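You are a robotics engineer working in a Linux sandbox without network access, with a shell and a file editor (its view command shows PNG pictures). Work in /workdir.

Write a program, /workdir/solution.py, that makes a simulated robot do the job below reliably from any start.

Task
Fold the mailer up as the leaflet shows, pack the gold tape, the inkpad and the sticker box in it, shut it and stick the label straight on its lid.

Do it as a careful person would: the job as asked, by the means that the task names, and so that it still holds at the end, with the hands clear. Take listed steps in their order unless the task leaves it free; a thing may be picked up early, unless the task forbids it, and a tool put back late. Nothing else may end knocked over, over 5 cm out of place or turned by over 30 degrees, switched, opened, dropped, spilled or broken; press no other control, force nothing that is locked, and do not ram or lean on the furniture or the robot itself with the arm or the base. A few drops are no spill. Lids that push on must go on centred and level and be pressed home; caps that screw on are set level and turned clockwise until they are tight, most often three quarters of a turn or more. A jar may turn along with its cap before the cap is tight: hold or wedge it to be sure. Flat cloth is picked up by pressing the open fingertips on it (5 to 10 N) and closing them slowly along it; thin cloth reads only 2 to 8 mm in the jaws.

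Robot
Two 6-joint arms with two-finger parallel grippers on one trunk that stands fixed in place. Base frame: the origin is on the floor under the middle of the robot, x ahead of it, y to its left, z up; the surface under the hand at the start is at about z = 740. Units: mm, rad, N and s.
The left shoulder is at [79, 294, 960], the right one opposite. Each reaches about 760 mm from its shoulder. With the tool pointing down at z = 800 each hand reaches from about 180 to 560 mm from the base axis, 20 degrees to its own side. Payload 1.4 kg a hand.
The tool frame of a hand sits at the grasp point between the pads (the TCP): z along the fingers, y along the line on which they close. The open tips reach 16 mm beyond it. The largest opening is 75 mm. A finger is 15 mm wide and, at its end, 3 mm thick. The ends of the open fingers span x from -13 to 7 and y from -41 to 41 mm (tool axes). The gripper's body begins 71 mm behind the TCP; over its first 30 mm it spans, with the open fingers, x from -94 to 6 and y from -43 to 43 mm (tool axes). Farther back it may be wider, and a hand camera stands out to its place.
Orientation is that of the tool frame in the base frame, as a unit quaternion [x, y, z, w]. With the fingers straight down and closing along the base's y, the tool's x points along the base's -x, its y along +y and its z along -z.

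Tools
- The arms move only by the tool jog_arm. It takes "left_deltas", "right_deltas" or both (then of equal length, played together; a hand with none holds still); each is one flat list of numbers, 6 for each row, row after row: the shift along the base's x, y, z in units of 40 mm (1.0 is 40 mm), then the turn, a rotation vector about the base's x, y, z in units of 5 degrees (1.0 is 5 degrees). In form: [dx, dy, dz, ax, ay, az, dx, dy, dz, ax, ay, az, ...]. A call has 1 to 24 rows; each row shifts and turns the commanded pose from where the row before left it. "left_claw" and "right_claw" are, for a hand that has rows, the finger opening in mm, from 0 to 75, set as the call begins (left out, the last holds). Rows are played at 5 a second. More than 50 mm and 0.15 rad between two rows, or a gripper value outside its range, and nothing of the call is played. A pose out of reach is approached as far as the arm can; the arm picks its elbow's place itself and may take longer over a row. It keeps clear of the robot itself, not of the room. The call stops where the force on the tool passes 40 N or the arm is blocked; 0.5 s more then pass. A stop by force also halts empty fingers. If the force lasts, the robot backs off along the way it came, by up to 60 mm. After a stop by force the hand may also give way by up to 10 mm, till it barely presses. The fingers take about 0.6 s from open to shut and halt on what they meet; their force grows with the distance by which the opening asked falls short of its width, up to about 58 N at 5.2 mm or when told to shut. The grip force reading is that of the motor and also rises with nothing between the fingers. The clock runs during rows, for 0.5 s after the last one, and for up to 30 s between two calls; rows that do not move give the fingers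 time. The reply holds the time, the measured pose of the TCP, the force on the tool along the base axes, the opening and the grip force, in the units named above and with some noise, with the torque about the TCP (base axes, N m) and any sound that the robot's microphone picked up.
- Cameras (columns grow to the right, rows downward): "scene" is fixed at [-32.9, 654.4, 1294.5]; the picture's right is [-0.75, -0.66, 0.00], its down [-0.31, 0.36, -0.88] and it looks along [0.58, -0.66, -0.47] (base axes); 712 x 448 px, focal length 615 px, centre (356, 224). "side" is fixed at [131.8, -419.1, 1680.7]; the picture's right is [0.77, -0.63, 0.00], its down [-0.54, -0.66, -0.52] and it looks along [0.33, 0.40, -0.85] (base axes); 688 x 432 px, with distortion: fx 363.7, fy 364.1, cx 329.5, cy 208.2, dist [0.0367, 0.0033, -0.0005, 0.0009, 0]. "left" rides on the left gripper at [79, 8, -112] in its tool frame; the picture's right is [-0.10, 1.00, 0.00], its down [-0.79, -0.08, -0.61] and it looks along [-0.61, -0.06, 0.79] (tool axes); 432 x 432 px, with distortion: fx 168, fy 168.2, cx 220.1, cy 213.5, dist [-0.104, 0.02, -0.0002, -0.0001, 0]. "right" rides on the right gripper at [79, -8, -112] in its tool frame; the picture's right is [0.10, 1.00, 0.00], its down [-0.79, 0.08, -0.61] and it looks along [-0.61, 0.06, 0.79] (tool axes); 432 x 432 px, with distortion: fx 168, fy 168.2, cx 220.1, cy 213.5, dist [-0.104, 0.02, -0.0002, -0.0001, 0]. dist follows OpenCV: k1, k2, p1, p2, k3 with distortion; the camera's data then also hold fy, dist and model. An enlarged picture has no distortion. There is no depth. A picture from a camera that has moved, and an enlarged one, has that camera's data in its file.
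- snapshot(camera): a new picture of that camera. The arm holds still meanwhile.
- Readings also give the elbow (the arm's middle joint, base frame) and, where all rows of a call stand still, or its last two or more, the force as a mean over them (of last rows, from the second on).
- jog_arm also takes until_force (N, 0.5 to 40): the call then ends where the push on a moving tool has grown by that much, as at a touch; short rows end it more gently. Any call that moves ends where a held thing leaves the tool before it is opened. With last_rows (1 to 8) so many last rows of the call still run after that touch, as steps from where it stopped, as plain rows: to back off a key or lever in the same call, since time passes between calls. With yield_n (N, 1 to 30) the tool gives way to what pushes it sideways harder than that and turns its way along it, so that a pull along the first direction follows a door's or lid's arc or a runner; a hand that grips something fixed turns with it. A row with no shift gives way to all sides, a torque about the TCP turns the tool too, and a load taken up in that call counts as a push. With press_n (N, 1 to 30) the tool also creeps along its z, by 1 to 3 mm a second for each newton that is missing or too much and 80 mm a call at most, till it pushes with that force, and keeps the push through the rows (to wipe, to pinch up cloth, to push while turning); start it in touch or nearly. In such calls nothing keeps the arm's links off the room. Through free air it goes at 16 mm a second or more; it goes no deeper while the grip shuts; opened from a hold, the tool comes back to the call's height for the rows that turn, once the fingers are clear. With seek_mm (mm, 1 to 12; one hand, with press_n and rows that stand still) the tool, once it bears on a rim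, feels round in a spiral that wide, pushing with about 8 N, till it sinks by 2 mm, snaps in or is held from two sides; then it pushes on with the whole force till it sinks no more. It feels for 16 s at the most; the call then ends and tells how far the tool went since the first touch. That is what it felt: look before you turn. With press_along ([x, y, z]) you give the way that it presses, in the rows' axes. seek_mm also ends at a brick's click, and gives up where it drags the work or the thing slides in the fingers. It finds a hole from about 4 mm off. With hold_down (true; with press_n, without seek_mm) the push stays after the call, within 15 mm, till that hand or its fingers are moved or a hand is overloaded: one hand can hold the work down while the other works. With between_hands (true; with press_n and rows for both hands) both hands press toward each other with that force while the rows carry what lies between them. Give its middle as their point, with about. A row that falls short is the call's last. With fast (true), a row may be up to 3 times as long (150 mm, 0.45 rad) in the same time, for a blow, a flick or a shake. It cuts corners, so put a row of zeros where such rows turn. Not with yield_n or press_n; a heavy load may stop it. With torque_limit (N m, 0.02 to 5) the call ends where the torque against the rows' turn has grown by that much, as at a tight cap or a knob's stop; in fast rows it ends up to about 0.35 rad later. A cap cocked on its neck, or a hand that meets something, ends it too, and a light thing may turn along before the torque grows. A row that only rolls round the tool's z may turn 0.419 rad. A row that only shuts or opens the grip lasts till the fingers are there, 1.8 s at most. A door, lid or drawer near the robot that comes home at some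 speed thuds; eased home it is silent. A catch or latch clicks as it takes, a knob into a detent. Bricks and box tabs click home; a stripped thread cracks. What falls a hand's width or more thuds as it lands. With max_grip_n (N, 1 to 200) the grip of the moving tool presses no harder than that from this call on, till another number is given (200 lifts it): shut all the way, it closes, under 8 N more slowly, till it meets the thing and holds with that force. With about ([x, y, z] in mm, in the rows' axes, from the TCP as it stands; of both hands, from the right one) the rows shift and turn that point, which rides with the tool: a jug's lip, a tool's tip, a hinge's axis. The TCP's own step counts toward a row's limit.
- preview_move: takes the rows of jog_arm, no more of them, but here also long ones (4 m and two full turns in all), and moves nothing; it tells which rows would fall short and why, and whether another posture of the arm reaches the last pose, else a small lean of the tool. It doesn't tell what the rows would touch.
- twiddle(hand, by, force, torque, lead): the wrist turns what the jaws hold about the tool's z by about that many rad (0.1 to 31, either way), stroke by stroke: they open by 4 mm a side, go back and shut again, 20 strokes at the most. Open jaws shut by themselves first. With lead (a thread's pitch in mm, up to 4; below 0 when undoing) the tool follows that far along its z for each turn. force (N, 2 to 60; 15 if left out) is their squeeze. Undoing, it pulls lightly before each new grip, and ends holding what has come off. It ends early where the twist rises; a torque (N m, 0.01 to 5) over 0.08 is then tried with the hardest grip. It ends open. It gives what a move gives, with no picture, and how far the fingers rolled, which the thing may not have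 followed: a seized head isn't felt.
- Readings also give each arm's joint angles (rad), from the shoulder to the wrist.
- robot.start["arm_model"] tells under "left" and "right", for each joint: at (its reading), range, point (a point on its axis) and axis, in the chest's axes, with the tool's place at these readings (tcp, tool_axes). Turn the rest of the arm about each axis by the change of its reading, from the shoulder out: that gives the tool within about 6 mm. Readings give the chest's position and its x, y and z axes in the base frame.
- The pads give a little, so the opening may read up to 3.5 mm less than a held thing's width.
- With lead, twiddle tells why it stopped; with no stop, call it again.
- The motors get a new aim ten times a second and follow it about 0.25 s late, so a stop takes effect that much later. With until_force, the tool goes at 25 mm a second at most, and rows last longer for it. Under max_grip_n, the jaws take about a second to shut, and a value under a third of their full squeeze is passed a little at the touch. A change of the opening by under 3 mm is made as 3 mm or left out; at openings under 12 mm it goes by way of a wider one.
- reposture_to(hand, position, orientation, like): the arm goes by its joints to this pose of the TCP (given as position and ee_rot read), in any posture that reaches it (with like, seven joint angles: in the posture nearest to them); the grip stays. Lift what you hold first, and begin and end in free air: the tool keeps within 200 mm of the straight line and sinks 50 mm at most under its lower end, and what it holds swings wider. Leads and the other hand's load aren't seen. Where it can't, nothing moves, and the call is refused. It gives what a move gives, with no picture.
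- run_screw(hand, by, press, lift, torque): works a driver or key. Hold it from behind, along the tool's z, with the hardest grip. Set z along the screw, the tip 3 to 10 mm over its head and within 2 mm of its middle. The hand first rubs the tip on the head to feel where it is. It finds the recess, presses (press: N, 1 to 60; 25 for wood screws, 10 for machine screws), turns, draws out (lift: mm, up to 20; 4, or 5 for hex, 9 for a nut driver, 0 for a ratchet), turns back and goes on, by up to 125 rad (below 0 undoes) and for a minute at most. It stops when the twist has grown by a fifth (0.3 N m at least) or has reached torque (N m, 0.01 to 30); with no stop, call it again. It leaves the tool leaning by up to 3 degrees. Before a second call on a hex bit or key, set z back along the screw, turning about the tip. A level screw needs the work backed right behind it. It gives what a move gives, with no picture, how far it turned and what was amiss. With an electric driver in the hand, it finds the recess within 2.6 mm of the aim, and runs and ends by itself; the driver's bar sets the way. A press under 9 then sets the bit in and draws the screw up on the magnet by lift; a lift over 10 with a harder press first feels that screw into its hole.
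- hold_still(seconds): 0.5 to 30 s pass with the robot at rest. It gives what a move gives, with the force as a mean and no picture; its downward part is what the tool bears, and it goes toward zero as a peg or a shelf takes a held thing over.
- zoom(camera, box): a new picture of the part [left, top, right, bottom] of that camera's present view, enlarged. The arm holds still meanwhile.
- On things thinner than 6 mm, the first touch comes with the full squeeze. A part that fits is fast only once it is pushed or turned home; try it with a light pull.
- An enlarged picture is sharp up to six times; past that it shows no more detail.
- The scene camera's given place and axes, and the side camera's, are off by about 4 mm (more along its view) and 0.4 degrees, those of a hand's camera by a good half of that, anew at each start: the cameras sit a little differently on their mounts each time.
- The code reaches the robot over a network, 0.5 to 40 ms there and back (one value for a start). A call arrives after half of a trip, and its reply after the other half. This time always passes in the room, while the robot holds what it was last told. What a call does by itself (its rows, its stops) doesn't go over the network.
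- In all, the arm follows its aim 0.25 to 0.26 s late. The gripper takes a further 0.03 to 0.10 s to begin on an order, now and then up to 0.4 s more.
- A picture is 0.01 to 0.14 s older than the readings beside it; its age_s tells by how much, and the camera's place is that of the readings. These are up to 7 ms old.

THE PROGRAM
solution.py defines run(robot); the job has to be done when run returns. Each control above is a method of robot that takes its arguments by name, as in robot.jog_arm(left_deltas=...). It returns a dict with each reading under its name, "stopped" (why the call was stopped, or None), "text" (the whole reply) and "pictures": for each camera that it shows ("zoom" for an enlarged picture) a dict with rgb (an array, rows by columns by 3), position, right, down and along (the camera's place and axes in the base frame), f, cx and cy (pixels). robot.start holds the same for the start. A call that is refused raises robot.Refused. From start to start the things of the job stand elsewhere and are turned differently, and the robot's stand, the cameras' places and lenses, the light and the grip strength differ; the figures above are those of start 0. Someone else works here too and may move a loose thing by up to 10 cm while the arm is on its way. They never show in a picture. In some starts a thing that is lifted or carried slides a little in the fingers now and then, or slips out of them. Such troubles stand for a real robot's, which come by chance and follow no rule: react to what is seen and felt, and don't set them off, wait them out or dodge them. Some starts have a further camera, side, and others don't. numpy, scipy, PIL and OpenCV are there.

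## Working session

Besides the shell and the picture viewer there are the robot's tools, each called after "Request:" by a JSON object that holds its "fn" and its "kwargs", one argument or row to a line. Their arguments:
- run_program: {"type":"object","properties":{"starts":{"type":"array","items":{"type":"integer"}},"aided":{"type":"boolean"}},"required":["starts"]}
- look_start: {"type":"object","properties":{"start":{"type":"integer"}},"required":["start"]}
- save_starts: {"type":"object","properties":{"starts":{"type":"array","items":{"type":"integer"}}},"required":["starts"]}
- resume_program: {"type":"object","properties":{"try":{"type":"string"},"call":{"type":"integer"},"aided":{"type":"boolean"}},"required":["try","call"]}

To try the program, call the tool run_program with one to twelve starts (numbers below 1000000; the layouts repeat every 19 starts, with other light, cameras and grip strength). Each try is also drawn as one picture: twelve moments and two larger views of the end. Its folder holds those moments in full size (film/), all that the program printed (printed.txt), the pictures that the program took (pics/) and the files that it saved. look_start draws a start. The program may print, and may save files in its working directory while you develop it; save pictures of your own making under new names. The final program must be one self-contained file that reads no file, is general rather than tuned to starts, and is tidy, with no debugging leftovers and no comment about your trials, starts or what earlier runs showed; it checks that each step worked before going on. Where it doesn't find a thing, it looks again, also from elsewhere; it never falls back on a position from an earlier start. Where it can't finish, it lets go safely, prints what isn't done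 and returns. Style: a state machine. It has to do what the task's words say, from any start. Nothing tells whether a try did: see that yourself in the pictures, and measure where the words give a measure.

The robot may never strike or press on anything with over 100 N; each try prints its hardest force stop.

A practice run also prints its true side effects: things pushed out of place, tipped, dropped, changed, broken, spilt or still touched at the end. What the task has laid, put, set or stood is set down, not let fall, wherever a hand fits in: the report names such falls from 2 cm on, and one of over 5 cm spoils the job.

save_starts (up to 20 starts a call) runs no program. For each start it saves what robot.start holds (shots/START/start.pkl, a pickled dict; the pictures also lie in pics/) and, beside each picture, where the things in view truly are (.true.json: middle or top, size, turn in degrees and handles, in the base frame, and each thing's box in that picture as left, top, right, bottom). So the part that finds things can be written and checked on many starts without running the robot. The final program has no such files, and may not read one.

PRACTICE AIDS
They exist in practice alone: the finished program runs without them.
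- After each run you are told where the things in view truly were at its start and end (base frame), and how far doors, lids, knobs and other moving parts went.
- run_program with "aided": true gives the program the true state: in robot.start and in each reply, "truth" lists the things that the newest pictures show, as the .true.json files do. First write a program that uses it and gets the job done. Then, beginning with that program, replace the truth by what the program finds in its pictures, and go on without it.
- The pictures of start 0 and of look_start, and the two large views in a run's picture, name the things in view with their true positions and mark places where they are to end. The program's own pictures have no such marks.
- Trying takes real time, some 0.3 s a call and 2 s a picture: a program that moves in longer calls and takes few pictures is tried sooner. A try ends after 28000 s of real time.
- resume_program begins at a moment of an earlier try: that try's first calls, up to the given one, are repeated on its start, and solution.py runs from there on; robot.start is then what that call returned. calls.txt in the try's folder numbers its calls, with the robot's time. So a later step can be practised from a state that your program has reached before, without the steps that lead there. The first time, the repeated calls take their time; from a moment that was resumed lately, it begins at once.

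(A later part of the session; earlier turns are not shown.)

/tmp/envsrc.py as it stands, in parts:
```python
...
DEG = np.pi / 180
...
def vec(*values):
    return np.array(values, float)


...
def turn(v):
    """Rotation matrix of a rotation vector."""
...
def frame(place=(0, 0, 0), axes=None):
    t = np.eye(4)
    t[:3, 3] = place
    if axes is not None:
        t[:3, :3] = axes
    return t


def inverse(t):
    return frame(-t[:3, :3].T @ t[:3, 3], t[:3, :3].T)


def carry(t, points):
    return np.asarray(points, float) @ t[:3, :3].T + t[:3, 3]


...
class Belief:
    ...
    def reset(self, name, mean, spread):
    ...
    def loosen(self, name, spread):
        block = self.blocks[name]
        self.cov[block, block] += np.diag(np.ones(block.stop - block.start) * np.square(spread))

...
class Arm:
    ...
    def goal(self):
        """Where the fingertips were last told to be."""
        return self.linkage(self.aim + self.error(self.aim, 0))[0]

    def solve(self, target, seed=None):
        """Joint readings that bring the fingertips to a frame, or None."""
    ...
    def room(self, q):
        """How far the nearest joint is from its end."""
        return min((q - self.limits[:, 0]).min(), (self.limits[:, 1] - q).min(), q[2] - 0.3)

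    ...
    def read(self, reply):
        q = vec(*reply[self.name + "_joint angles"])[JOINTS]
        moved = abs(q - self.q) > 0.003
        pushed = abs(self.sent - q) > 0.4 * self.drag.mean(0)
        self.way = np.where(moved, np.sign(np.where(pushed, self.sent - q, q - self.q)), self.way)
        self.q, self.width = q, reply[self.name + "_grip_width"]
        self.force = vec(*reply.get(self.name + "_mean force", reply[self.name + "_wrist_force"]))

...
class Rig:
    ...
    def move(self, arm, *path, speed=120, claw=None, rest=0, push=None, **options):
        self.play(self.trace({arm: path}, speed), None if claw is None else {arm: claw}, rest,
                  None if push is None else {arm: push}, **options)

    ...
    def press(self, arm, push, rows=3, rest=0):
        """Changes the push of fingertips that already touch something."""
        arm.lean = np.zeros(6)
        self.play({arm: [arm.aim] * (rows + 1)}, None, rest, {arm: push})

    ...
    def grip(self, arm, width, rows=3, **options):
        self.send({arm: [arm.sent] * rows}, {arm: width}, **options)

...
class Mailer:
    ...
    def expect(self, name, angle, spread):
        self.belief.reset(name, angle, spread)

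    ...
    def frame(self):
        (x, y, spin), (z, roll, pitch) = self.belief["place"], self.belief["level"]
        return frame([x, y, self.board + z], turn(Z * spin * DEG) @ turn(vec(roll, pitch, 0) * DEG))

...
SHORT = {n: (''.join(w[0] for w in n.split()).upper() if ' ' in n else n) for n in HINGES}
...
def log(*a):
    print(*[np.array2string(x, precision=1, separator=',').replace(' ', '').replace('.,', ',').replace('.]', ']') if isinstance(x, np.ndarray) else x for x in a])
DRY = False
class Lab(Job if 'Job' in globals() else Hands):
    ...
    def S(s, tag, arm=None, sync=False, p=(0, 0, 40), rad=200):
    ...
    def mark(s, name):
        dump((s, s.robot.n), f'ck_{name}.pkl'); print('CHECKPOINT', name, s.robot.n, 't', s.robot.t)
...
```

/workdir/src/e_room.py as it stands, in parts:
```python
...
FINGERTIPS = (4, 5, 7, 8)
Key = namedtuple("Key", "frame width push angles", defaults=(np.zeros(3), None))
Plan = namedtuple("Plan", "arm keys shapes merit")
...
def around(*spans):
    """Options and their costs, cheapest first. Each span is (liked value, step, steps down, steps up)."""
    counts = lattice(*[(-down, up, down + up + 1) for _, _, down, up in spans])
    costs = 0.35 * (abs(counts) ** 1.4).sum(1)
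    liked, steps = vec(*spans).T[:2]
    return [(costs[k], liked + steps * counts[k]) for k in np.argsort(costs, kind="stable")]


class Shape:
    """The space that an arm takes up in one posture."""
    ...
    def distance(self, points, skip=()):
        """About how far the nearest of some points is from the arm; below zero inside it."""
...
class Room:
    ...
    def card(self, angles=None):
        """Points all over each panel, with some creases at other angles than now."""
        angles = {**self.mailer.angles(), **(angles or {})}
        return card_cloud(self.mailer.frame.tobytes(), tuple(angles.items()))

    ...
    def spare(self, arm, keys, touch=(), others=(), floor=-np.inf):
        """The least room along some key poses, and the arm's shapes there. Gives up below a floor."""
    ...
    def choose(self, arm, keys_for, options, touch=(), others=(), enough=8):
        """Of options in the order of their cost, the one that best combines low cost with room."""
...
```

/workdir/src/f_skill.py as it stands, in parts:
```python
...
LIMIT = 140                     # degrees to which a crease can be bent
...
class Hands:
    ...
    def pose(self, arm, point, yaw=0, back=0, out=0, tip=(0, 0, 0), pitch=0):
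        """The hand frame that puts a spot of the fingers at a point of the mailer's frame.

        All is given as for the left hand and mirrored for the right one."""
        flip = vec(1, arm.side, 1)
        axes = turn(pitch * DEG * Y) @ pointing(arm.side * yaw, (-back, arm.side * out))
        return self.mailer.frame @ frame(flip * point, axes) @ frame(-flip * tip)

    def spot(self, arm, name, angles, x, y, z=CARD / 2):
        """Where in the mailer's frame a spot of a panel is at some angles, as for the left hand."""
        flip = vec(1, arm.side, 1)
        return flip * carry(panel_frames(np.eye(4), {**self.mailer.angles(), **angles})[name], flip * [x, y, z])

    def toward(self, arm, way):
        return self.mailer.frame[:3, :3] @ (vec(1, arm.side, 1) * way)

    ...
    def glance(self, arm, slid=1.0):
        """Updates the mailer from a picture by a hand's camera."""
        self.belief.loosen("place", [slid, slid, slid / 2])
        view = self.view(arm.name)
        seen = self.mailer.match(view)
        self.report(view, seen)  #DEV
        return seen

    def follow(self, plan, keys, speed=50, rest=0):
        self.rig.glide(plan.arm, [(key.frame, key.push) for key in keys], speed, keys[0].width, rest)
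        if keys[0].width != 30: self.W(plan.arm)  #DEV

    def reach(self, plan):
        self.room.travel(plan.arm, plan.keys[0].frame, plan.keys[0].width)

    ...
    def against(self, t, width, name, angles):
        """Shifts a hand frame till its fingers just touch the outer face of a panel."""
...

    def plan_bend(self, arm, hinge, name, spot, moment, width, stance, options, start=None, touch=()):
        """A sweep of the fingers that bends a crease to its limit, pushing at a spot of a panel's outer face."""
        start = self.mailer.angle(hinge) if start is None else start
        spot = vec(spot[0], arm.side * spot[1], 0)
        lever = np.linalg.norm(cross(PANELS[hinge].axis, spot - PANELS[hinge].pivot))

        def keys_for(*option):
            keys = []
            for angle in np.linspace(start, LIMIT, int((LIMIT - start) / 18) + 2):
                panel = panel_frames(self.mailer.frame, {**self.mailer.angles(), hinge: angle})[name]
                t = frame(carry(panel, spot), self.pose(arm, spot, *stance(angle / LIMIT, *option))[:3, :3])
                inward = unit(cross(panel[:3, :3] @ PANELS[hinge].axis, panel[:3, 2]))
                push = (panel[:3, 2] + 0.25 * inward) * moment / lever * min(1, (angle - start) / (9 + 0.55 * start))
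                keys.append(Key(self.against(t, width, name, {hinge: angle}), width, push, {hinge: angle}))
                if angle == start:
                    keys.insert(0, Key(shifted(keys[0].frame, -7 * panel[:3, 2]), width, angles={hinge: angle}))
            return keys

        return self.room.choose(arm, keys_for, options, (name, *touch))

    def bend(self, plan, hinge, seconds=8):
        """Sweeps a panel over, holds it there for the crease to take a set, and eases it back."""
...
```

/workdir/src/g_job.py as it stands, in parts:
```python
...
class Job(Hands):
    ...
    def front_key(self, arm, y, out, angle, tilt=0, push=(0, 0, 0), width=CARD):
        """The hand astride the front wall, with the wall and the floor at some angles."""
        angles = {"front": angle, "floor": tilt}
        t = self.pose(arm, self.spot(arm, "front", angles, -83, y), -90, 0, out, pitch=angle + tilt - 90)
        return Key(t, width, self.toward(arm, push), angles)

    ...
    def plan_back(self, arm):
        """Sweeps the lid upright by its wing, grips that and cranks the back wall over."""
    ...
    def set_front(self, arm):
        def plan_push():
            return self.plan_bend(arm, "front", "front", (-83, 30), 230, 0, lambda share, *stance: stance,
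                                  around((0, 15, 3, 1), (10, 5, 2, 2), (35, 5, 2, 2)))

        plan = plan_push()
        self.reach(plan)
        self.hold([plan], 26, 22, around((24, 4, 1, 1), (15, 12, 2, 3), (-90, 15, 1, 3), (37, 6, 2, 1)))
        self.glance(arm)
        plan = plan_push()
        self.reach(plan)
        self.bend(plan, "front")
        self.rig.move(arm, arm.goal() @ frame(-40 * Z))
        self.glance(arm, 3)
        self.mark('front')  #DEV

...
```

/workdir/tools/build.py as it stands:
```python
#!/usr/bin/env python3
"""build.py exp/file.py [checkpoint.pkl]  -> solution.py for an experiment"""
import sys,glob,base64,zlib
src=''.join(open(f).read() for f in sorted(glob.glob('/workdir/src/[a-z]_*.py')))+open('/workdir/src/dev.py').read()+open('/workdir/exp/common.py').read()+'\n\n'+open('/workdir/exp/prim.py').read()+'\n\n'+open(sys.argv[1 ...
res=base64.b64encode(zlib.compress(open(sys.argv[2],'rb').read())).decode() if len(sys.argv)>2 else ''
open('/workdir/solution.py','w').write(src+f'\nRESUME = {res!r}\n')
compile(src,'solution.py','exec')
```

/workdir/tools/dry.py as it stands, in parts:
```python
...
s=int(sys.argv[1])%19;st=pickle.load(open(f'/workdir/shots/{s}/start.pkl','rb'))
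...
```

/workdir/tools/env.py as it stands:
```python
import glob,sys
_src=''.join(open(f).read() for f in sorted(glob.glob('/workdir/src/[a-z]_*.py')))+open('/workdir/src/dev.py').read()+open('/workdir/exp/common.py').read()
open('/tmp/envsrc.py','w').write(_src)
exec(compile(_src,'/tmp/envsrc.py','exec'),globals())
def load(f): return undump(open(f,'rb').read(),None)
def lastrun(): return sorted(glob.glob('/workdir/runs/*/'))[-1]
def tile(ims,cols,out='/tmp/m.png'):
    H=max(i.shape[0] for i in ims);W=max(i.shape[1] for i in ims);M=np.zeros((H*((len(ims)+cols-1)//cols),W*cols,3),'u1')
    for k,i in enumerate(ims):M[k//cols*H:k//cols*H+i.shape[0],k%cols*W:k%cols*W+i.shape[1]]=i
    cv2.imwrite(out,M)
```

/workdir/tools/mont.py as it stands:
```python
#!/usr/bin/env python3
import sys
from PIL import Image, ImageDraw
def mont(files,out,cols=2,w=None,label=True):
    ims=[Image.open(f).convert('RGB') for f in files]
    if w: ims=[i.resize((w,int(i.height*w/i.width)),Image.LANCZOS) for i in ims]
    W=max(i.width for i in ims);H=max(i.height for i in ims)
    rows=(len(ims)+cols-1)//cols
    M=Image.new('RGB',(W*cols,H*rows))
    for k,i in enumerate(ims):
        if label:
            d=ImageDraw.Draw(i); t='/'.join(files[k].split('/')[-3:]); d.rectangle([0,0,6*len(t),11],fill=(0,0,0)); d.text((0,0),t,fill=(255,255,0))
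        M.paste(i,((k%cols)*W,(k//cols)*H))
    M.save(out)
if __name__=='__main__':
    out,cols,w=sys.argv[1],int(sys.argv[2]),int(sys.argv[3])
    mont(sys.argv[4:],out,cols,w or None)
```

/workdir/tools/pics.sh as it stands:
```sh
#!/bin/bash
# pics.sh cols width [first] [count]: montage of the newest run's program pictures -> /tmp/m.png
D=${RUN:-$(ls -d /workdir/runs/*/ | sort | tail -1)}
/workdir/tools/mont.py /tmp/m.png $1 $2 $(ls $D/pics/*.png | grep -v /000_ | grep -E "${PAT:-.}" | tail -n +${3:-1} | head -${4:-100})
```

```bash
cd /workdir && cat >> src/g_job.py <<'E'

    def grip_front(self, arm, works):
        """Holds the mailer by its front wall with the hand that some pieces of work leave free."""
        angle = self.mailer.angle("front")

        def keys_for(y, out):
            key = self.front_key(arm, y, out, angle, width=36)
            return [key._replace(frame=key.frame @ frame(-45 * Z)), key, key._replace(width=0),
                    self.front_key(arm, y, out, 84, 0, (0, 0, -7), 0), self.front_key(arm, y, out, 91, 0, (0, 0, -7), 0),
                    self.front_key(arm, y, out, 76, 11, (0, 0, 1), 0)]

        plan = self.room.choose(arm, keys_for, around((42, 8, 2, 2), (25, 5, 3, 2)), ("front",),
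                                sum((work.shapes for work in works), []))
        self.reach(plan)
        self.follow(plan, plan.keys[1:2], 60)
        self.follow(plan, plan.keys[2:3], 60, 3)
        self.follow(plan, plan.keys[3:4], 15, 1)
        self.mailer.expect("front", 84, 3)
        return plan

    def plan_ear(self, arm, which):
        name = "%s %s ear" % (arm.name, which)
        if which == "front":
            return self.plan_bend(arm, name, name, (-76, 119), 55, 0, lambda share, *stance: stance,
                                  around((-30, 15, 3, 2), (15, 5, 3, 3), (15, 7, 2, 3)))
        return self.plan_bend(arm, name, name, (76, 121), 55, 0,
                              lambda share, yaw, swing, back, out: (yaw + swing * share, back * min(1, 1.5 * share), out - 25 * share),
                              around((-15, 15, 3, 1), (-45, 20, 2, 2), (25, 6, 2, 2), (42, 5, 2, 2)))

    def fold_ear(self, arm, which):
        plan = self.plan_ear(arm, which)
        self.reach(plan)
        self.bend(plan, "%s %s ear" % (arm.name, which))
        self.rig.move(arm, arm.goal() @ frame(-45 * Z))

    def plan_roll(self, arm):
        """Sweeps a side strip up and over the ears, then pushes it down with the open fingers and pinches it home."""
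        outer, top, inner = (arm.name + " " + part for part in ("outer", "top", "inner"))

        def keys_for(x, back):
            def key(y, z, width, out=0, push=(0, 0, 0), angles=(0, 0, 0), lean=back):
                return Key(self.pose(arm, vec(x, y, z), 0, 0, out) @ frame(axes=turn(-lean * DEG * Y)), width,
                           self.toward(arm, push), dict(zip((outer, top, inner), angles)))

            keys = [key(214, 16, 0, 44, lean=5), key(208, 4, 0, 44, lean=5), key(188, 4, 0, 44, angles=(6, 0, 0), lean=5)]
            for share, a, b in ((0, 15, 0), (0.1, 30, 0), (0.3, 50, 0), (0.55, 70, 0), (0.8, 90, 0), (1, 91, 25)):
                angles = {outer: a, top: b, inner: 0}
                _, y, z = self.spot(arm, inner, angles, x, 176, 0)
                push = (3.5 if b else 1.4) * vec(0, -np.sin((a + b) * DEG), np.cos((a + b) * DEG))
                step = key(y, z, 0, 44 - 34 * share, push, (a, b, 0), 5 + min(1, 1.3 * share) * (back - 5))
                keys.append(step._replace(frame=self.against(step.frame, 0, inner, angles)))
            return keys + [key(80, 76, 42, 5, (0, -2.5, -2.5), (90, 45, 15)), key(78, 58, 42, 0, (0, -1, -4), (90, 60, 30)),
                           key(78, 38, 42, 0, (0, 0, -3), (90, 75, 50)), key(73, 33, 42, 0, (0, 0, -2), (90, 75, 50)),
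                           key(80, 22, 24, 0, (0, 0, -1), (90, 85, 70)), key(86, 15, 12, 0, (0, 0, 0), (90, 90, 85)),
                           key(87.6, 15, 4, 0, (0, 0, 0), (90, 90, 90))]

        return self.room.choose(arm, keys_for, around((-12, 6, 2, 2), (26, 4, 2, 3)), ("board", outer, top, inner))

    def roll(self, arm, holder):
        plan = self.plan_roll(arm)
        keys = plan.keys
        self.reach(plan)
        self.follow(holder, holder.keys[5:], 30, 1)
        self.follow(plan, keys[1:3], 30)
        self.S('under', arm)  #DEV
        self.follow(holder, holder.keys[3:4], 30)
        self.follow(plan, keys[3:9], 60, 1)
        self.S('up', arm)  #DEV
        self.follow(holder, holder.keys[4:5], 15)
        self.follow(plan, keys[9:11], 30, 1)
        self.S('over', arm)  #DEV
        self.follow(plan, keys[11:13], 30, 1)
        self.S('down', arm)  #DEV
        for key in keys[13:]:
            self.follow(plan, [key], 40, 2)
            self.S('pinch', arm)  #DEV
        self.rig.grip(arm, 30)
        self.rig.move(arm, arm.goal() @ frame(-60 * Z))
        self.S('rolled', arm)  #DEV
E
cat > exp/e1.py <<'E'
def experiment(s, rig, L, R):
    s.glance(L, 2)
    if DRY: s.mailer.expect('back', 90, 1); s.mailer.expect('lid', 1, 1)
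    works = [s.plan_ear(L, 'front'), s.plan_ear(L, 'back')]
    s.reach(works[0])
    for n in ('front', 'back'): s.mailer.expect('left %s ear' % n, 88, 1)
    works.append(s.plan_roll(L))
    for n in ('front', 'back'): s.mailer.expect('left %s ear' % n, 0, 1)
    s.h = s.grip_front(R, works); s.belief.loosen('back', 4); s.glance(L, 3)
    s.fold_ear(L, 'back'); s.fold_ear(L, 'front'); s.belief.loosen('back', 4); s.glance(L, 3); s.mark('ears')
    s.roll(L, s.h)
E
tools/build.py exp/e1.py runs/045_start3/ck_back.pkl && tools/dry.py 3
```

```text
plan l [-30,20,22] room 8 card 9
plan l [-15,-25,37,52] room -2 card 5
plan l [-12,26] room 1 card 15
plan r [42,35] room 10 other arm 4
plan l [-15,-25,37,52] room -2 card 5
plan l [-15,25,15] room 9 card 9
plan l [-6,26] room -3 card 15
dry done 69 s; cpu 38
```

```bash
cd /workdir && sed -i 's/("board", outer, top, inner))/("board", outer, top, inner, arm.name + " front ear", arm.name + " back ear"))/' src/g_job.py && cat >> exp/common.py <<'E'


def why(s, plan, touch=()):
    q = None
    for k in plan.keys:
        q = plan.arm.solve(k.frame, q); S = Shape(plan.arm, q, k.width)
        d = sorted((round(S.distance(p, [j for j in range(10) if j != i])), SHORT[n], i) for n, p in s.room.card(k.angles).items() for i in range(10) if not (n in touch and i in FINGERTIPS))
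        log(vec(*(k.angles or {}).values()).round(), carry(inverse(s.mailer.frame), k.frame[:3, 3]).round(), d[:3])
E
cat > /tmp/a.py <<'E'
exec(open('/workdir/tools/env.py').read())
s,n=load('/workdir/runs/045_start3/ck_back.pkl'); s.mailer.expect('back', 90, 1); s.mailer.expect('lid', 1, 1)
L=s.left;name='left back ear'
s.room.choose=lambda arm,kf,o,*a: Plan(arm,kf(*o),0,0)
for o in ((-15,-45,25,42),(-15,-45,35,50)):
  why(s,s.plan_bend(L, name, name, (76, 121), 55, 0, lambda share, yaw, swing, back, out: (yaw + swing * share, back * min(1, 1.5 * share), out - 25 * share),o),(name,))
E
python3 /tmp/a.py
```

```text
[-0] [66,121,26] [(16, 'LO', 4), (16, 'LO', 7), (19, 'LW', 0)]
[-0] [59,121,26] [(17, 'LO', 4), (17, 'LO', 7), (19, 'LW', 0)]
[17] [49,122,26] [(11, 'LW', 0), (15, 'LO', 4), (15, 'LO', 7)]
[35] [38,119,26] [(1, 'LW', 0), (5, 'LW', 8), (5, 'LW', 9)]
[52] [28,112,26] [(-10, 'LW', 9), (-4, 'LW', 8), (-1, 'LW', 0)]
[70] [22,103,26] [(-10, 'LW', 6), (-9, 'LW', 9), (-3, 'LW', 5)]
[87] [18,96,26] [(-9, 'LW', 6), (-1, 'lid', 6), (0, 'LW', 0)]
[105] [17,87,26] [(-3, 'lid', 6), (-1, 'lid', 0), (0, 'LW', 0)]
[122] [19,76,26] [(-6, 'flap', 0), (-6, 'lid', 0), (-1, 'lid', 6)]
[140] [23,67,26] [(-6, 'flap', 0), (-6, 'lid', 0), (2, 'lid', 6)]
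[-0] [66,121,26] [(16, 'LO', 4), (16, 'LO', 7), (23, 'LT', 4)]
[-0] [59,121,26] [(16, 'LO', 4), (16, 'LO', 7), (23, 'LT', 4)]
[17] [49,122,26] [(15, 'LO', 4), (15, 'LO', 7), (20, 'LW', 0)]
[35] [38,119,26] [(12, 'LW', 0), (12, 'LW', 8), (12, 'LW', 9)]
[52] [28,112,26] [(-6, 'LW', 9), (1, 'LW', 8), (7, 'LW', 5)]
[70] [21,103,26] [(-6, 'LW', 6), (1, 'LW', 9), (4, 'LW', 5)]
[87] [18,95,26] [(5, 'LW', 6), (11, 'LW', 5), (15, 'LO', 4)]
[105] [17,85,26] [(12, 'LW', 6), (13, 'lid', 6), (14, 'LW', 0)]
[122] [20,75,26] [(8, 'flap', 0), (10, 'lid', 0), (13, 'LW', 0)]
[140] [25,66,26] [(7, 'flap', 0), (9, 'lid', 0), (14, 'flap', 6)]
```

```bash
cd /workdir && cat > /tmp/a.py <<'E'
exec(open('/workdir/tools/env.py').read())
s,n=load('/workdir/runs/045_start3/ck_back.pkl'); s.mailer.expect('back', 91, 1); s.mailer.expect('lid', 1, 1)
L=s.left;name='left back ear'
s.room.choose=lambda arm,kf,o,*a: Plan(arm,kf(*o),0,0)
def ev(o):
    out=[]
    for pl in ((400,0,0),(370,60,0),(430,-50,0)):
        s.belief.reset('place',pl,.1)
        p=s.plan_bend(L, name, name, (76, 121), 55, 0, lambda share, *o: vec(*o[:3])+min(1,2*share)*(vec(*o[3:])-o[:3]),o)
        out.append((s.room.spare(L,p.keys,(name,))[0],s.room.tight))
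    return min(out)
rng=np.random.default_rng(0);o=vec(-50,5,48,-80,18,20);b=ev(o);print(b)
for i in range(90):
    c=(o+rng.normal(size=6)*[8,4,3,8,4,5]).round();v=ev(c)
    if v[0]>b[0]:o,b=c,v;print(o,b)
E
python3 /tmp/a.py | tail -4
```

```text
[ -17.   11.   55. -106.   21.   34.] (np.float64(-2.970119814617874), ('card', 3))
[  -4.   16.   57. -124.   21.   37.] (np.float64(-0.7061016592234921), ('card', 3))
[  -3.   14.   53. -135.   23.   42.] (np.float64(-0.1759321443448414), ('card', 3))
[ -21.   16.   51. -134.   23.   43.] (np.float64(2.95212573293162), ('card', 3))
```

```bash
cd /workdir && python3 - <<'E'
s=open('/tmp/a.py').read()
s=s.replace("(76, 121)","(74, 124)").replace("lambda share, *o: vec(*o[:3])+min(1,2*share)*(vec(*o[3:])-o[:3])","lambda share, *o: (o[0],o[1]+min(1,1.5*share)*(o[2]-o[1]),o[3]+max(0,2*share-1)*(o[4]-o[3]))")
s=s.replace("o=vec(-50,5,48,-80,18,20)","o=vec(-15,10,35,52,35)").replace("size=6)*[8,4,3,8,4,5]","size=5)*[6,4,3,2,4]").replace("range(90)","range(60)")
open('/tmp/a.py','w').write(s)
E
python3 /tmp/a.py
```

```text
(np.float64(-8.72084419882674), ('card', 9))
[-14.   9.  37.  52.  33.] (np.float64(-7.015202537071673), ('board', 6))
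[-12.   4.  37.  53.  28.] (np.float64(-6.89499162473021), ('card', 9))
[-10.   6.  39.  51.  25.] (np.float64(-4.926472906189133), ('card', 9))
[-5.  9. 39. 48. 24.] (np.float64(-4.017567912929167), ('card', 9))
[-10.   3.  40.  47.  20.] (np.float64(-2.882771992456469), ('card', 9))
[-4.  9. 43. 42. 25.] (np.float64(0.25493732277191583), ('card', 9))
[-13.  10.  43.  40.  15.] (np.float64(1.0636856908720347), ('board', 6))
[-5. 14. 43. 39. 11.] (np.float64(2.4403747543650525), ('card', 9))
[ 3. 13. 46. 38. 18.] (np.float64(2.5654409960407065), ('board', 7))
[ 8. 10. 46. 36. 27.] (np.float64(3.1180810197241726), ('board', 7))
[13.  8. 45. 33. 24.] (np.float64(3.7425663028558347), ('card', 9))
[16.  7. 46. 30. 27.] (np.float64(4.131963172960809), ('card', 9))
```

```bash
cd /workdir && python3 - <<'E'
s=open('src/f_skill.py').read()
s=s.replace("moment, width, stance, options, start=None, touch=()):","moment, stances, width=0, start=None, touch=()):")
s=s.replace("self.pose(arm, spot, *stance(angle / LIMIT, *option))[:3, :3])","self.pose(arm, spot, *vec(*stance) + option)[:3, :3])")
s=s.replace("                t = frame(carry(panel, spot)","                stance = [np.interp(angle, np.linspace(0, LIMIT, len(row)), row) for row in zip(*stances)]\n                t = frame(carry(panel, spot)")
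s=s.replace("return self.room.choose(arm, keys_for, options, (name, *touch))","return self.room.choose(arm, keys_for, around((0, 12, 2, 2), (0, 5, 2, 2), (0, 6, 2, 2)), (name, *touch), enough=4)")
open('src/f_skill.py','w').write(s)
E
cat > tools/stance.py <<'E'
exec(open('/workdir/tools/env.py').read())
def tune(s,arm,hinge,name,spot,o,n=100,places=((400,0,0),(380,50,0),(420,-50,0)),touch=()):
    s.room.choose=lambda arm,kf,o,*a,**k: Plan(arm,kf(0,0,0),0,0)
    def ev(o,fl):
        out=[]
        for pl in places:
            s.belief.reset('place',pl,.1)
            p=s.plan_bend(arm,hinge,name,spot,55,o)
            out.append((round(s.room.spare(arm,p.keys,(name,*touch),(),fl)[0],1),s.room.tight))
            if out[-1][0]<=fl:break
        return min(out)
    rng=np.random.default_rng(0);o=vec(*o);b=ev(o,-99);print(b)
    for i in range(n):
        c=(o+rng.normal(size=o.shape)*[10,4,4]*(rng.random((len(o),1))<.5)).round();v=ev(c,b[0])
        if v[0]>b[0]:o,b=c,v
    print(o.tolist(),b)
E
cat > /tmp/a.py <<'E'
exec(open('/workdir/tools/stance.py').read())
s,n=load('/workdir/runs/045_start3/ck_back.pkl'); s.mailer.expect('back', 90, 1); s.mailer.expect('lid', 1, 1)
tune(s,s.left,'left back ear','left back ear',(74,123),[(5,10,36),(5,38,34),(-50,38,15)],160)
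E
time python3 /tmp/a.py
```

```text
(np.float64(2.9), ('card', 7))
[[6.0, 13.0, 34.0], [-4.0, 37.0, 36.0], [-58.0, 43.0, 17.0]] (np.float64(8.2), ('card', 9))
real	0m5.658s
user	0m5.766s
sys	0m0.096s
```

```bash
cd /workdir && python3 - <<'E'
s=open('src/g_job.py').read()
old=s[s.index('        if which == "front":'):s.index("    def fold_ear")]
new='''        if which == "front":
            return self.plan_bend(arm, name, name, (-76, 119), 55, [(-20, 22, 18)])
        return self.plan_bend(arm, name, name, (74, 122), 55, [(6, 13, 34), (-4, 37, 36), (-58, 43, 17)])

'''
s=s.replace(old,new)
old=s[s.index('230, 0, lambda'):s.index("\n\n        plan = plan_push()")]
s=s.replace(old,"230, [(-45, 15, 33)])")
open('src/g_job.py','w').write(s)
E
tools/build.py exp/e1.py runs/045_start3/ck_back.pkl && tools/dry.py 3
```

```text
plan l [0,0,0] room 10 card 6
plan l [0,0,0] room 8 card 6
plan l [-24,26] room 8 work 14
plan r [58,35] room 5 other arm 1
plan l [0,0,0] room 8 card 6
    near other left [19. 12.] row 20 of 23
    near other left [20. 11.] row 2 of 5
    near other left [22. 14.] row 0 of 14
plan l [0,0,0] room 8 card 9
plan l [-24,22] room 8 table 3
dry done 72 s; cpu 2
```

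Request:
{"fn": "resume_program", "kwargs": {
  "try": "045_start3",
  "call": 92,
  "aided": true
}}

```text
start 3: the program ran to its end; ended at 236 s after 43 calls; force stops 0; side effects: swap box front is still touched; swap box left inner is still touched; picture: runs/046_start3/film.png
truly, at the start (base frame, mm): mailer middle [411.0, 23.0, 753.0], turned -89.0 degrees; gold tape middle [512.0, 368.0, 760.0], turned -58.0 degrees; mailer inside top [415.0, 23.0, 755.0], turned -89.0 degrees; inkpad middle [635.0, 299.0, 760.0], turned -61.0 degrees; sticker box middle [556.0, 181.0, 760.0], turned 89.0 degrees; label middle [520.0, -266.0, 827.0], turned -89.0 degrees; mailer right front ear middle [337.0, -88.0, 753.0], turned to -0.0 degrees (shut 90.0, open 0.0); mailer front wall middle [334.0, 21.0, 753.0], turned to 0.0 degrees (shut 90.0, open 0.0); mailer right outer wall middle [413.0, -94.0, 753.0], turned to 0.0 degrees (shut 90.0, open 0.0); mailer right wall top middle [413.0, -123.0, 753.0], turned to -0.0 degrees (shut 90.0, open 0.0); mailer right inner wall middle [414.0, -151.0, 753.0], turned to -0.0 degrees (shut 90.0, open 0.0); mailer left front ear middle [334.0, 131.0, 753.0], turned to -0.0 degrees (shut 90.0, open 0.0); mailer right back ear middle [488.0, -86.0, 753.0], turned to 0.0 degrees (shut 90.0, open 0.0); mailer back wall middle [488.0, 24.0, 753.0], turned to -0.0 degrees (shut 90.0, open 0.0); blue project board middle [484.0, 24.0, 746.0], turned -89.0 degrees; mailer left outer wall middle [409.0, 139.0, 753.0], turned to 0.0 degrees (shut 90.0, open 0.0)
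truly, at the end (base frame, mm): mailer middle [402.0, 17.0, 753.0], turned -89.0 degrees; gold tape middle [512.0, 368.0, 760.0], turned -58.0 degrees; mailer inside top [406.0, 17.0, 755.0], turned -89.0 degrees; inkpad middle [635.0, 299.0, 760.0], turned -61.0 degrees; sticker box middle [556.0, 181.0, 760.0], turned 89.0 degrees; label middle [520.0, -266.0, 827.0], turned -89.0 degrees; mailer left inner wall middle [401.0, 92.0, 824.0], turned to 16.5 degrees (shut 90.0, open 0.0); mailer left wall top middle [401.0, 114.0, 807.0], turned to 46.1 degrees (shut 90.0, open 0.0); mailer right front ear middle [352.0, -93.0, 778.0], turned to -1.1 degrees (shut 90.0, open 0.0); mailer left front ear middle [373.0, 105.0, 777.0], turned to 89.7 degrees (shut 90.0, open 0.0); mailer left outer wall middle [401.0, 112.0, 779.0], turned to 81.2 degrees (shut 90.0, open 0.0); mailer front wall middle [352.0, 17.0, 779.0], turned to 92.7 degrees (shut 90.0, open 0.0); mailer right outer wall middle [403.0, -99.0, 754.0], turned to 0.6 degrees (shut 90.0, open 0.0); mailer left back ear middle [440.0, 106.0, 784.0], turned to 87.2 degrees (shut 90.0, open 0.0); mailer right wall top middle [403.0, -128.0, 754.0], turned to 0.0 degrees (shut 90.0, open 0.0); mailer left lid wing middle [486.0, 116.0, 850.0], turned to 0.9 degrees (shut 90.0, open 0.0)
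truly, parts that move: mailer right front ear turns from 90 (shut) to 0 (open) degrees: -0 at the start, -3.5 to -0 on the way, -1.1 at the end; mailer front wall turns from 90 (shut) to 0 (open) degrees: 0 at the start, 0 to 136.2 on the way, 92.7 at the end; mailer right outer wall turns from 90 (shut) to 0 (open) degrees: 0 at the start, 0 to 0.9 on the way, 0.6 at the end; mailer right wall top turns from 90 (shut) to 0 (open) degrees: -0 at the start, -0 to -0 on the way, 0 at the end; mailer right inner wall turns from 90 (shut) to 0 (open) degrees: -0 at the start, -0 to -0 on the way, -0 at the end; mailer left front ear turns from 90 (shut) to 0 (open) degrees: -0 at the start, -3.5 to 125.7 on the way, 89.7 at the end; mailer right back ear turns from 90 (shut) to 0 (open) degrees: 0 at the start, -1.1 to 0 on the way, -1.1 at the end; mailer back wall turns from 90 (shut) to 0 (open) degrees: -0 at the start, -0 to 138.7 on the way, 69.1 at the end
#93 saw left (253, 288) lid=1(4) err [-0.3,0.3,0.1]
plan l [0,0,0] room 10 card 9
plan l [0,0,0] room 10 card 9
plan l [-12,22] room 8 work 14
plan r [58,35] room 3 other arm 4
     r [-60.3,-59.4,30.1] miss [-2.6,-1.4,-2.2] F [-2,-2,0] w 36.0
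     r [-58.2,-58.2,30.3] miss [-0.4,-0.2,-2] F [-1,-2,1] w 2.6
     r [-55,-57.3,30.9] miss [-0.2,0.7,-1.9] F [-3,0,7] w 2.6
#99 saw left (119, 250) front=84 err [-0.7,0.8,-0.1]
plan l [0,0,0] room 10 card 9
     l [32.8,61.4,32.4] miss [3.3,-3.2,3.9] F [-2,2,1] w 0.0
     l [35.5,58.1,36.1] miss [6,-6.5,7.6] F [-1,0,0] w 0.0
#103 bent front=84 back=69 LBE=146 [405,27,754,3,0]
     l [46.7,116,34.2] miss [14.1,2.2,6.3] F [-2,1,2] w 0.0
plan l [0,0,0] room 8 card 9
     l [-29.3,78.4,25.8] miss [-3.7,8.7,-2.5] F [-2,6,3] w 0.0
     l [-29.2,77.9,26.5] miss [-3.6,8.2,-1.8] F [2,3,2] w 0.0
#110 bent front=84 LFE=121 LBE=87 [407,26,753,2,0]
     l [-35.4,115.9,26.6] miss [-1.1,1.7,-1] F [1,-1,-2] w 0.0
#114 saw left (155, 256) front=84 LFE=74(82) LBE=87(82) err [0.9,0.3,-0]
CHECKPOINT ears 114 t 212.0
plan l [-12,22] room 8 work 14
     r [-48.3,-55,54.9] miss [4,3.1,2.3] F [0,0,-1] w 2.6
     l [-11.7,191.9,2.9] miss [0.3,3.9,-1.1] F [2,6,-0] w 0.0
#118 under front=74 LFE=74 [410,27,766,2,13]
     r [-61.3,-66.1,30.4] miss [-5.4,-8,-2.4] F [-1,-3,16] w 2.6
     l [-12,62.7,88] miss [0,-16.5,2.9] F [-2,2,1] w 0.0
#121 up front=86 LFE=88 LBE=87 LO=82 LT=41 LI=10 [402,18,753,1,0]
     r [-58.3,-65.4,30.4] miss [-6.3,-7.3,-2.6] F [-3,-3,10] w 2.6
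     l [-13.9,64.7,57.6] miss [-1.9,-13.3,-0.4] F [-1,1,4] w 41.6
#124 over front=93 LFE=90 LBE=93 LO=86 LT=69 LI=24 [402,18,753,1,0]
     l [-12.6,65.4,54.7] miss [-0.6,-7.6,21.8] F [-8,2,18] w 41.6
#126 down front=93 LFE=90 LBE=95 LO=87 LT=68 LI=27 [402,18,753,1,0]
     l [-13.3,69,53.2] miss [-1.3,-11,31.2] F [-7,0,27] w 24.2
#128 pinch front=92 LFE=90 LBE=102 LO=90 LT=66 LI=29 [402,18,753,1,0]
     l [-13,73.6,51.6] miss [-1,-12.4,36.6] F [-9,2,30] w 13.6
#130 pinch front=92 LFE=90 LBE=102 LO=90 LT=66 LI=31 [402,17,753,1,0]
     l [-11,74.8,55.5] miss [1,-12.8,40.5] F [-8,2,24] w 5.0
#132 pinch front=92 LFE=90 LBE=102 LO=90 LT=67 LI=25 [402,17,753,1,0]
#135 rolled front=93 LFE=90 LBE=87 LO=81 LT=46 LI=16 [402,17,753,1,0]
```

```bash
cd /workdir && tools/pics.sh 4 330 2 8
```

```text
(no output)
```

View /tmp/m.png

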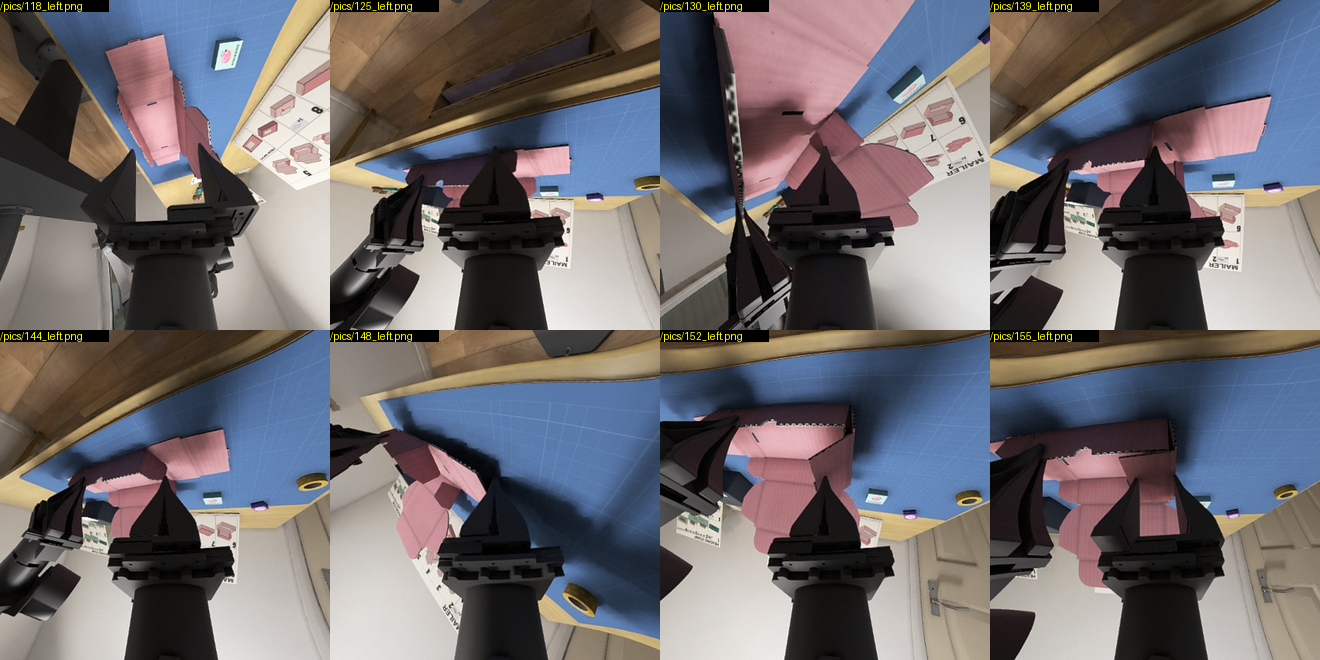

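```bash
cd /workdir && python3 - <<'E'
s=open('src/g_job.py').read()
s=s.replace("push = (3.5 if b else 1.4) * vec(","push = 1.3 * vec(")
old=s[s.index("            return keys + [key(80, 76"):s.index("        return self.room.choose(arm, keys_for, around((-12, 6")]
new='''            return keys + [key(84, 76, 48, 5, (0, -1, -1), (88, 45, 15)), key(81, 60, 48, 0, (0, -0.5, -1.5), (88, 65, 25)),
                           key(80, 40, 48, 0, (0, 0, -1.5), (88, 75, 50)), key(75, 38, 48, 0, (0, -1, -1), (88, 75, 50)),
                           key(78, 24, 28, 0, (0, -1.5, -1), (90, 85, 70)), key(85, 15, 14, 0, (0, -1, 0), (90, 90, 85)),
                           key(87.6, 15, 5, 0, (0, 0, 0), (90, 90, 90))]

'''
s=s.replace(old,new)
s=s.replace('''        self.follow(holder, holder.keys[3:4], 30)
        self.follow(plan, keys[3:9], 60, 1)''','''        self.follow(holder, [holder.keys[3]._replace(push=0 * Z)], 30)
        self.rig.press(holder.arm, -5 * Z)
        self.belief.loosen(arm.name + " outer", 5)
        self.glance(holder.arm, 4)
        keys = self.plan_roll(arm).keys
        self.follow(plan, keys[3:9], 60, 1)''')
s=s.replace("(0, 0, -7)","(0, 0, -5)")
open('src/g_job.py','w').write(s)
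E
cat > exp/e1.py <<'E'
def experiment(s, rig, L, R):
    s.S('start', R, sync=True); s.mailer.expect('back', 70, 1)
    p = s.plan_back(L); s.reach(p); s.follow(p, p.keys[1:6], 70, 5); s.S('pushed', R)
    s.follow(p, p.keys[1::-1], 40); s.S('released', R, sync=True)
    s.roll(L, s.h); s.S('end', R); s.S('end')
E
tools/build.py exp/e1.py runs/046_start3/ck_ears.pkl && tools/dry.py 3
```

```text
plan l [25,172] room 3 joints 10
plan l [-12,22] room 8 work 14
plan l [-12,22] room 8 work 14
dry done 34 s; cpu 1
```

Request:
{"fn": "resume_program", "kwargs": {
  "try": "046_start3",
  "call": 114,
  "aided": true
}}

```text
start 3: the program ran to its end; ended at 245 s after 23 calls; force stops 0; side effects: swap box front is still touched; swap box left side is still touched; swap box left inner is still touched; picture: runs/047_start3/film.png
truly, at the start (base frame, mm): mailer middle [411.0, 23.0, 753.0], turned -89.0 degrees; gold tape middle [512.0, 368.0, 760.0], turned -58.0 degrees; mailer inside top [415.0, 23.0, 755.0], turned -89.0 degrees; inkpad middle [635.0, 299.0, 760.0], turned -61.0 degrees; sticker box middle [556.0, 181.0, 760.0], turned 89.0 degrees; label middle [520.0, -266.0, 827.0], turned -89.0 degrees; mailer right front ear middle [337.0, -88.0, 753.0], turned to -0.0 degrees (shut 90.0, open 0.0); mailer front wall middle [334.0, 21.0, 753.0], turned to 0.0 degrees (shut 90.0, open 0.0); mailer right outer wall middle [413.0, -94.0, 753.0], turned to 0.0 degrees (shut 90.0, open 0.0); mailer right wall top middle [413.0, -123.0, 753.0], turned to -0.0 degrees (shut 90.0, open 0.0); mailer right inner wall middle [414.0, -151.0, 753.0], turned to -0.0 degrees (shut 90.0, open 0.0); mailer left front ear middle [334.0,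 131.0, 753.0], turned to -0.0 degrees (shut 90.0, open 0.0); mailer right back ear middle [488.0, -86.0, 753.0], turned to 0.0 degrees (shut 90.0, open 0.0); mailer back wall middle [488.0, 24.0, 753.0], turned to -0.0 degrees (shut 90.0, open 0.0); blue project board middle [484.0, 24.0, 746.0], turned -89.0 degrees; mailer left outer wall middle [409.0, 139.0, 753.0], turned to 0.0 degrees (shut 90.0, open 0.0)
truly, at the end (base frame, mm): mailer middle [408.0, 16.0, 753.0], turned -90.0 degrees; gold tape middle [512.0, 368.0, 760.0], turned -58.0 degrees; mailer inside top [412.0, 16.0, 755.0], turned -90.0 degrees; inkpad middle [635.0, 299.0, 760.0], turned -61.0 degrees; sticker box middle [556.0, 181.0, 760.0], turned 89.0 degrees; label middle [520.0, -266.0, 827.0], turned -89.0 degrees; mailer left wall top middle [408.0, 104.0, 806.0], turned to 58.5 degrees (shut 90.0, open 0.0); mailer left inner wall middle [408.0, 94.0, 784.0], turned to 106.6 degrees (shut 90.0, open 0.0); mailer left front ear middle [380.0, 103.0, 777.0], turned to 89.5 degrees (shut 90.0, open 0.0); mailer left outer wall middle [408.0, 107.0, 779.0], turned to 89.9 degrees (shut 90.0, open 0.0); mailer right front ear middle [356.0, -94.0, 778.0], turned to -1.1 degrees (shut 90.0, open 0.0); mailer left back ear middle [443.0, 103.0, 782.0], turned to 90.8 degrees (shut 90.0, open 0.0); mailer front wall middle [357.0, 16.0, 779.0], turned to 91.8 degrees (shut 90.0, open 0.0); mailer right outer wall middle [407.0, -101.0, 754.0], turned to 0.4 degrees (shut 90.0, open 0.0); mailer right wall top middle [407.0, -130.0, 754.0], turned to 0.0 degrees (shut 90.0, open 0.0); mailer left lid wing middle [480.0, 113.0, 853.0], turned to 0.9 degrees (shut 90.0, open 0.0)
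truly, parts that move: mailer right front ear turns from 90 (shut) to 0 (open) degrees: -0 at the start, -1.1 to -0 on the way, -1.1 at the end; mailer front wall turns from 90 (shut) to 0 (open) degrees: 0 at the start, 0 to 91.8 on the way, 91.8 at the end; mailer right outer wall turns from 90 (shut) to 0 (open) degrees: 0 at the start, 0 to 0.4 on the way, 0.4 at the end; mailer right wall top turns from 90 (shut) to 0 (open) degrees: -0 at the start, -0 to -0 on the way, 0 at the end; mailer right inner wall turns from 90 (shut) to 0 (open) degrees: -0 at the start, -0 to -0 on the way, -0 at the end; mailer left front ear turns from 90 (shut) to 0 (open) degrees: -0 at the start, -1.1 to 125.7 on the way, 89.5 at the end; mailer right back ear turns from 90 (shut) to 0 (open) degrees: 0 at the start, -1.1 to 0 on the way, -1.1 at the end; mailer back wall turns from 90 (shut) to 0 (open) degrees: -0 at the start, -0 to 80.6 on the way, 80.6 at the end
#115 start front=84 LFE=74 LBE=87 [406,26,753,2,0]
plan l [25,172] room 3 joints 10
     l [11.9,100.2,120.3] miss [2,0.2,-0.3] F [3,-1,0] w 75.0
#118 pushed front=84 LFE=74 LBE=87 [406,26,753,2,0]
     l [75.5,145.9,126.4] miss [1.3,0.9,-2.7] F [4,-1,0] w 75.0
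#120 released front=84 back=81 LBE=87 [406,26,753,2,0]
plan l [-12,22] room 8 work 14
     r [-47.1,-54.9,55.2] miss [4.4,2.9,2.5] F [-0,-0,-1] w 2.6
     l [-11.4,191.9,2.7] miss [0.6,3.9,-1.3] F [2,4,-1] w 0.0
#124 under front=74 LFE=74 [410,25,765,2,13]
     r [-55.3,-59.1,31.6] miss [-0.3,-1.3,-1.2] F [2,-0,2] w 2.6
#127 saw right (57, 133) front=84 LFE=74 LO=4 LT=2 err [2.8,-0.3,-0.7]
plan l [-12,22] room 8 work 14
     l [-12.4,75.9,87] miss [-0.4,-3.3,2] F [-2,2,0] w 0.0
#129 up front=84 LFE=89 LBE=89 LO=90 LT=20 LI=6 [408,16,753,0,0]
     r [-52.5,-58.2,29.2] miss [-1.3,-5.2,-3.8] F [-3,-2,6] w 2.6
     l [-12.8,72.7,62.1] miss [-0.8,-8.3,2.1] F [-2,1,2] w 48.4
#132 over front=92 LFE=89 LBE=93 LO=88 LT=68 LI=17 [408,16,753,0,0]
     l [-13.6,69.1,41] miss [-1.6,-5.9,3] F [-1,1,1] w 48.4
#134 down front=92 LFE=89 LBE=93 LO=88 LT=71 LI=45 [408,16,753,0,0]
     l [-10.7,74.2,30.3] miss [1.3,-3.8,6.3] F [-1,1,7] w 26.8
#136 pinch front=92 LFE=90 LBE=94 LO=90 LT=65 LI=82 [408,16,753,0,0]
   ! 137 stopped in row 3 (left hand): the held thing left the tool; the commanded pose is now the measured one
<run_path>.Trouble: a move was stopped: stopped in row 3 (left hand): the held thing left the tool; the commanded pose is now the measured one [('experiment', 1506), ('roll', 1362), ('follow', 1044), ('glide', 404), ('play', 389), ('send', 352)]
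```

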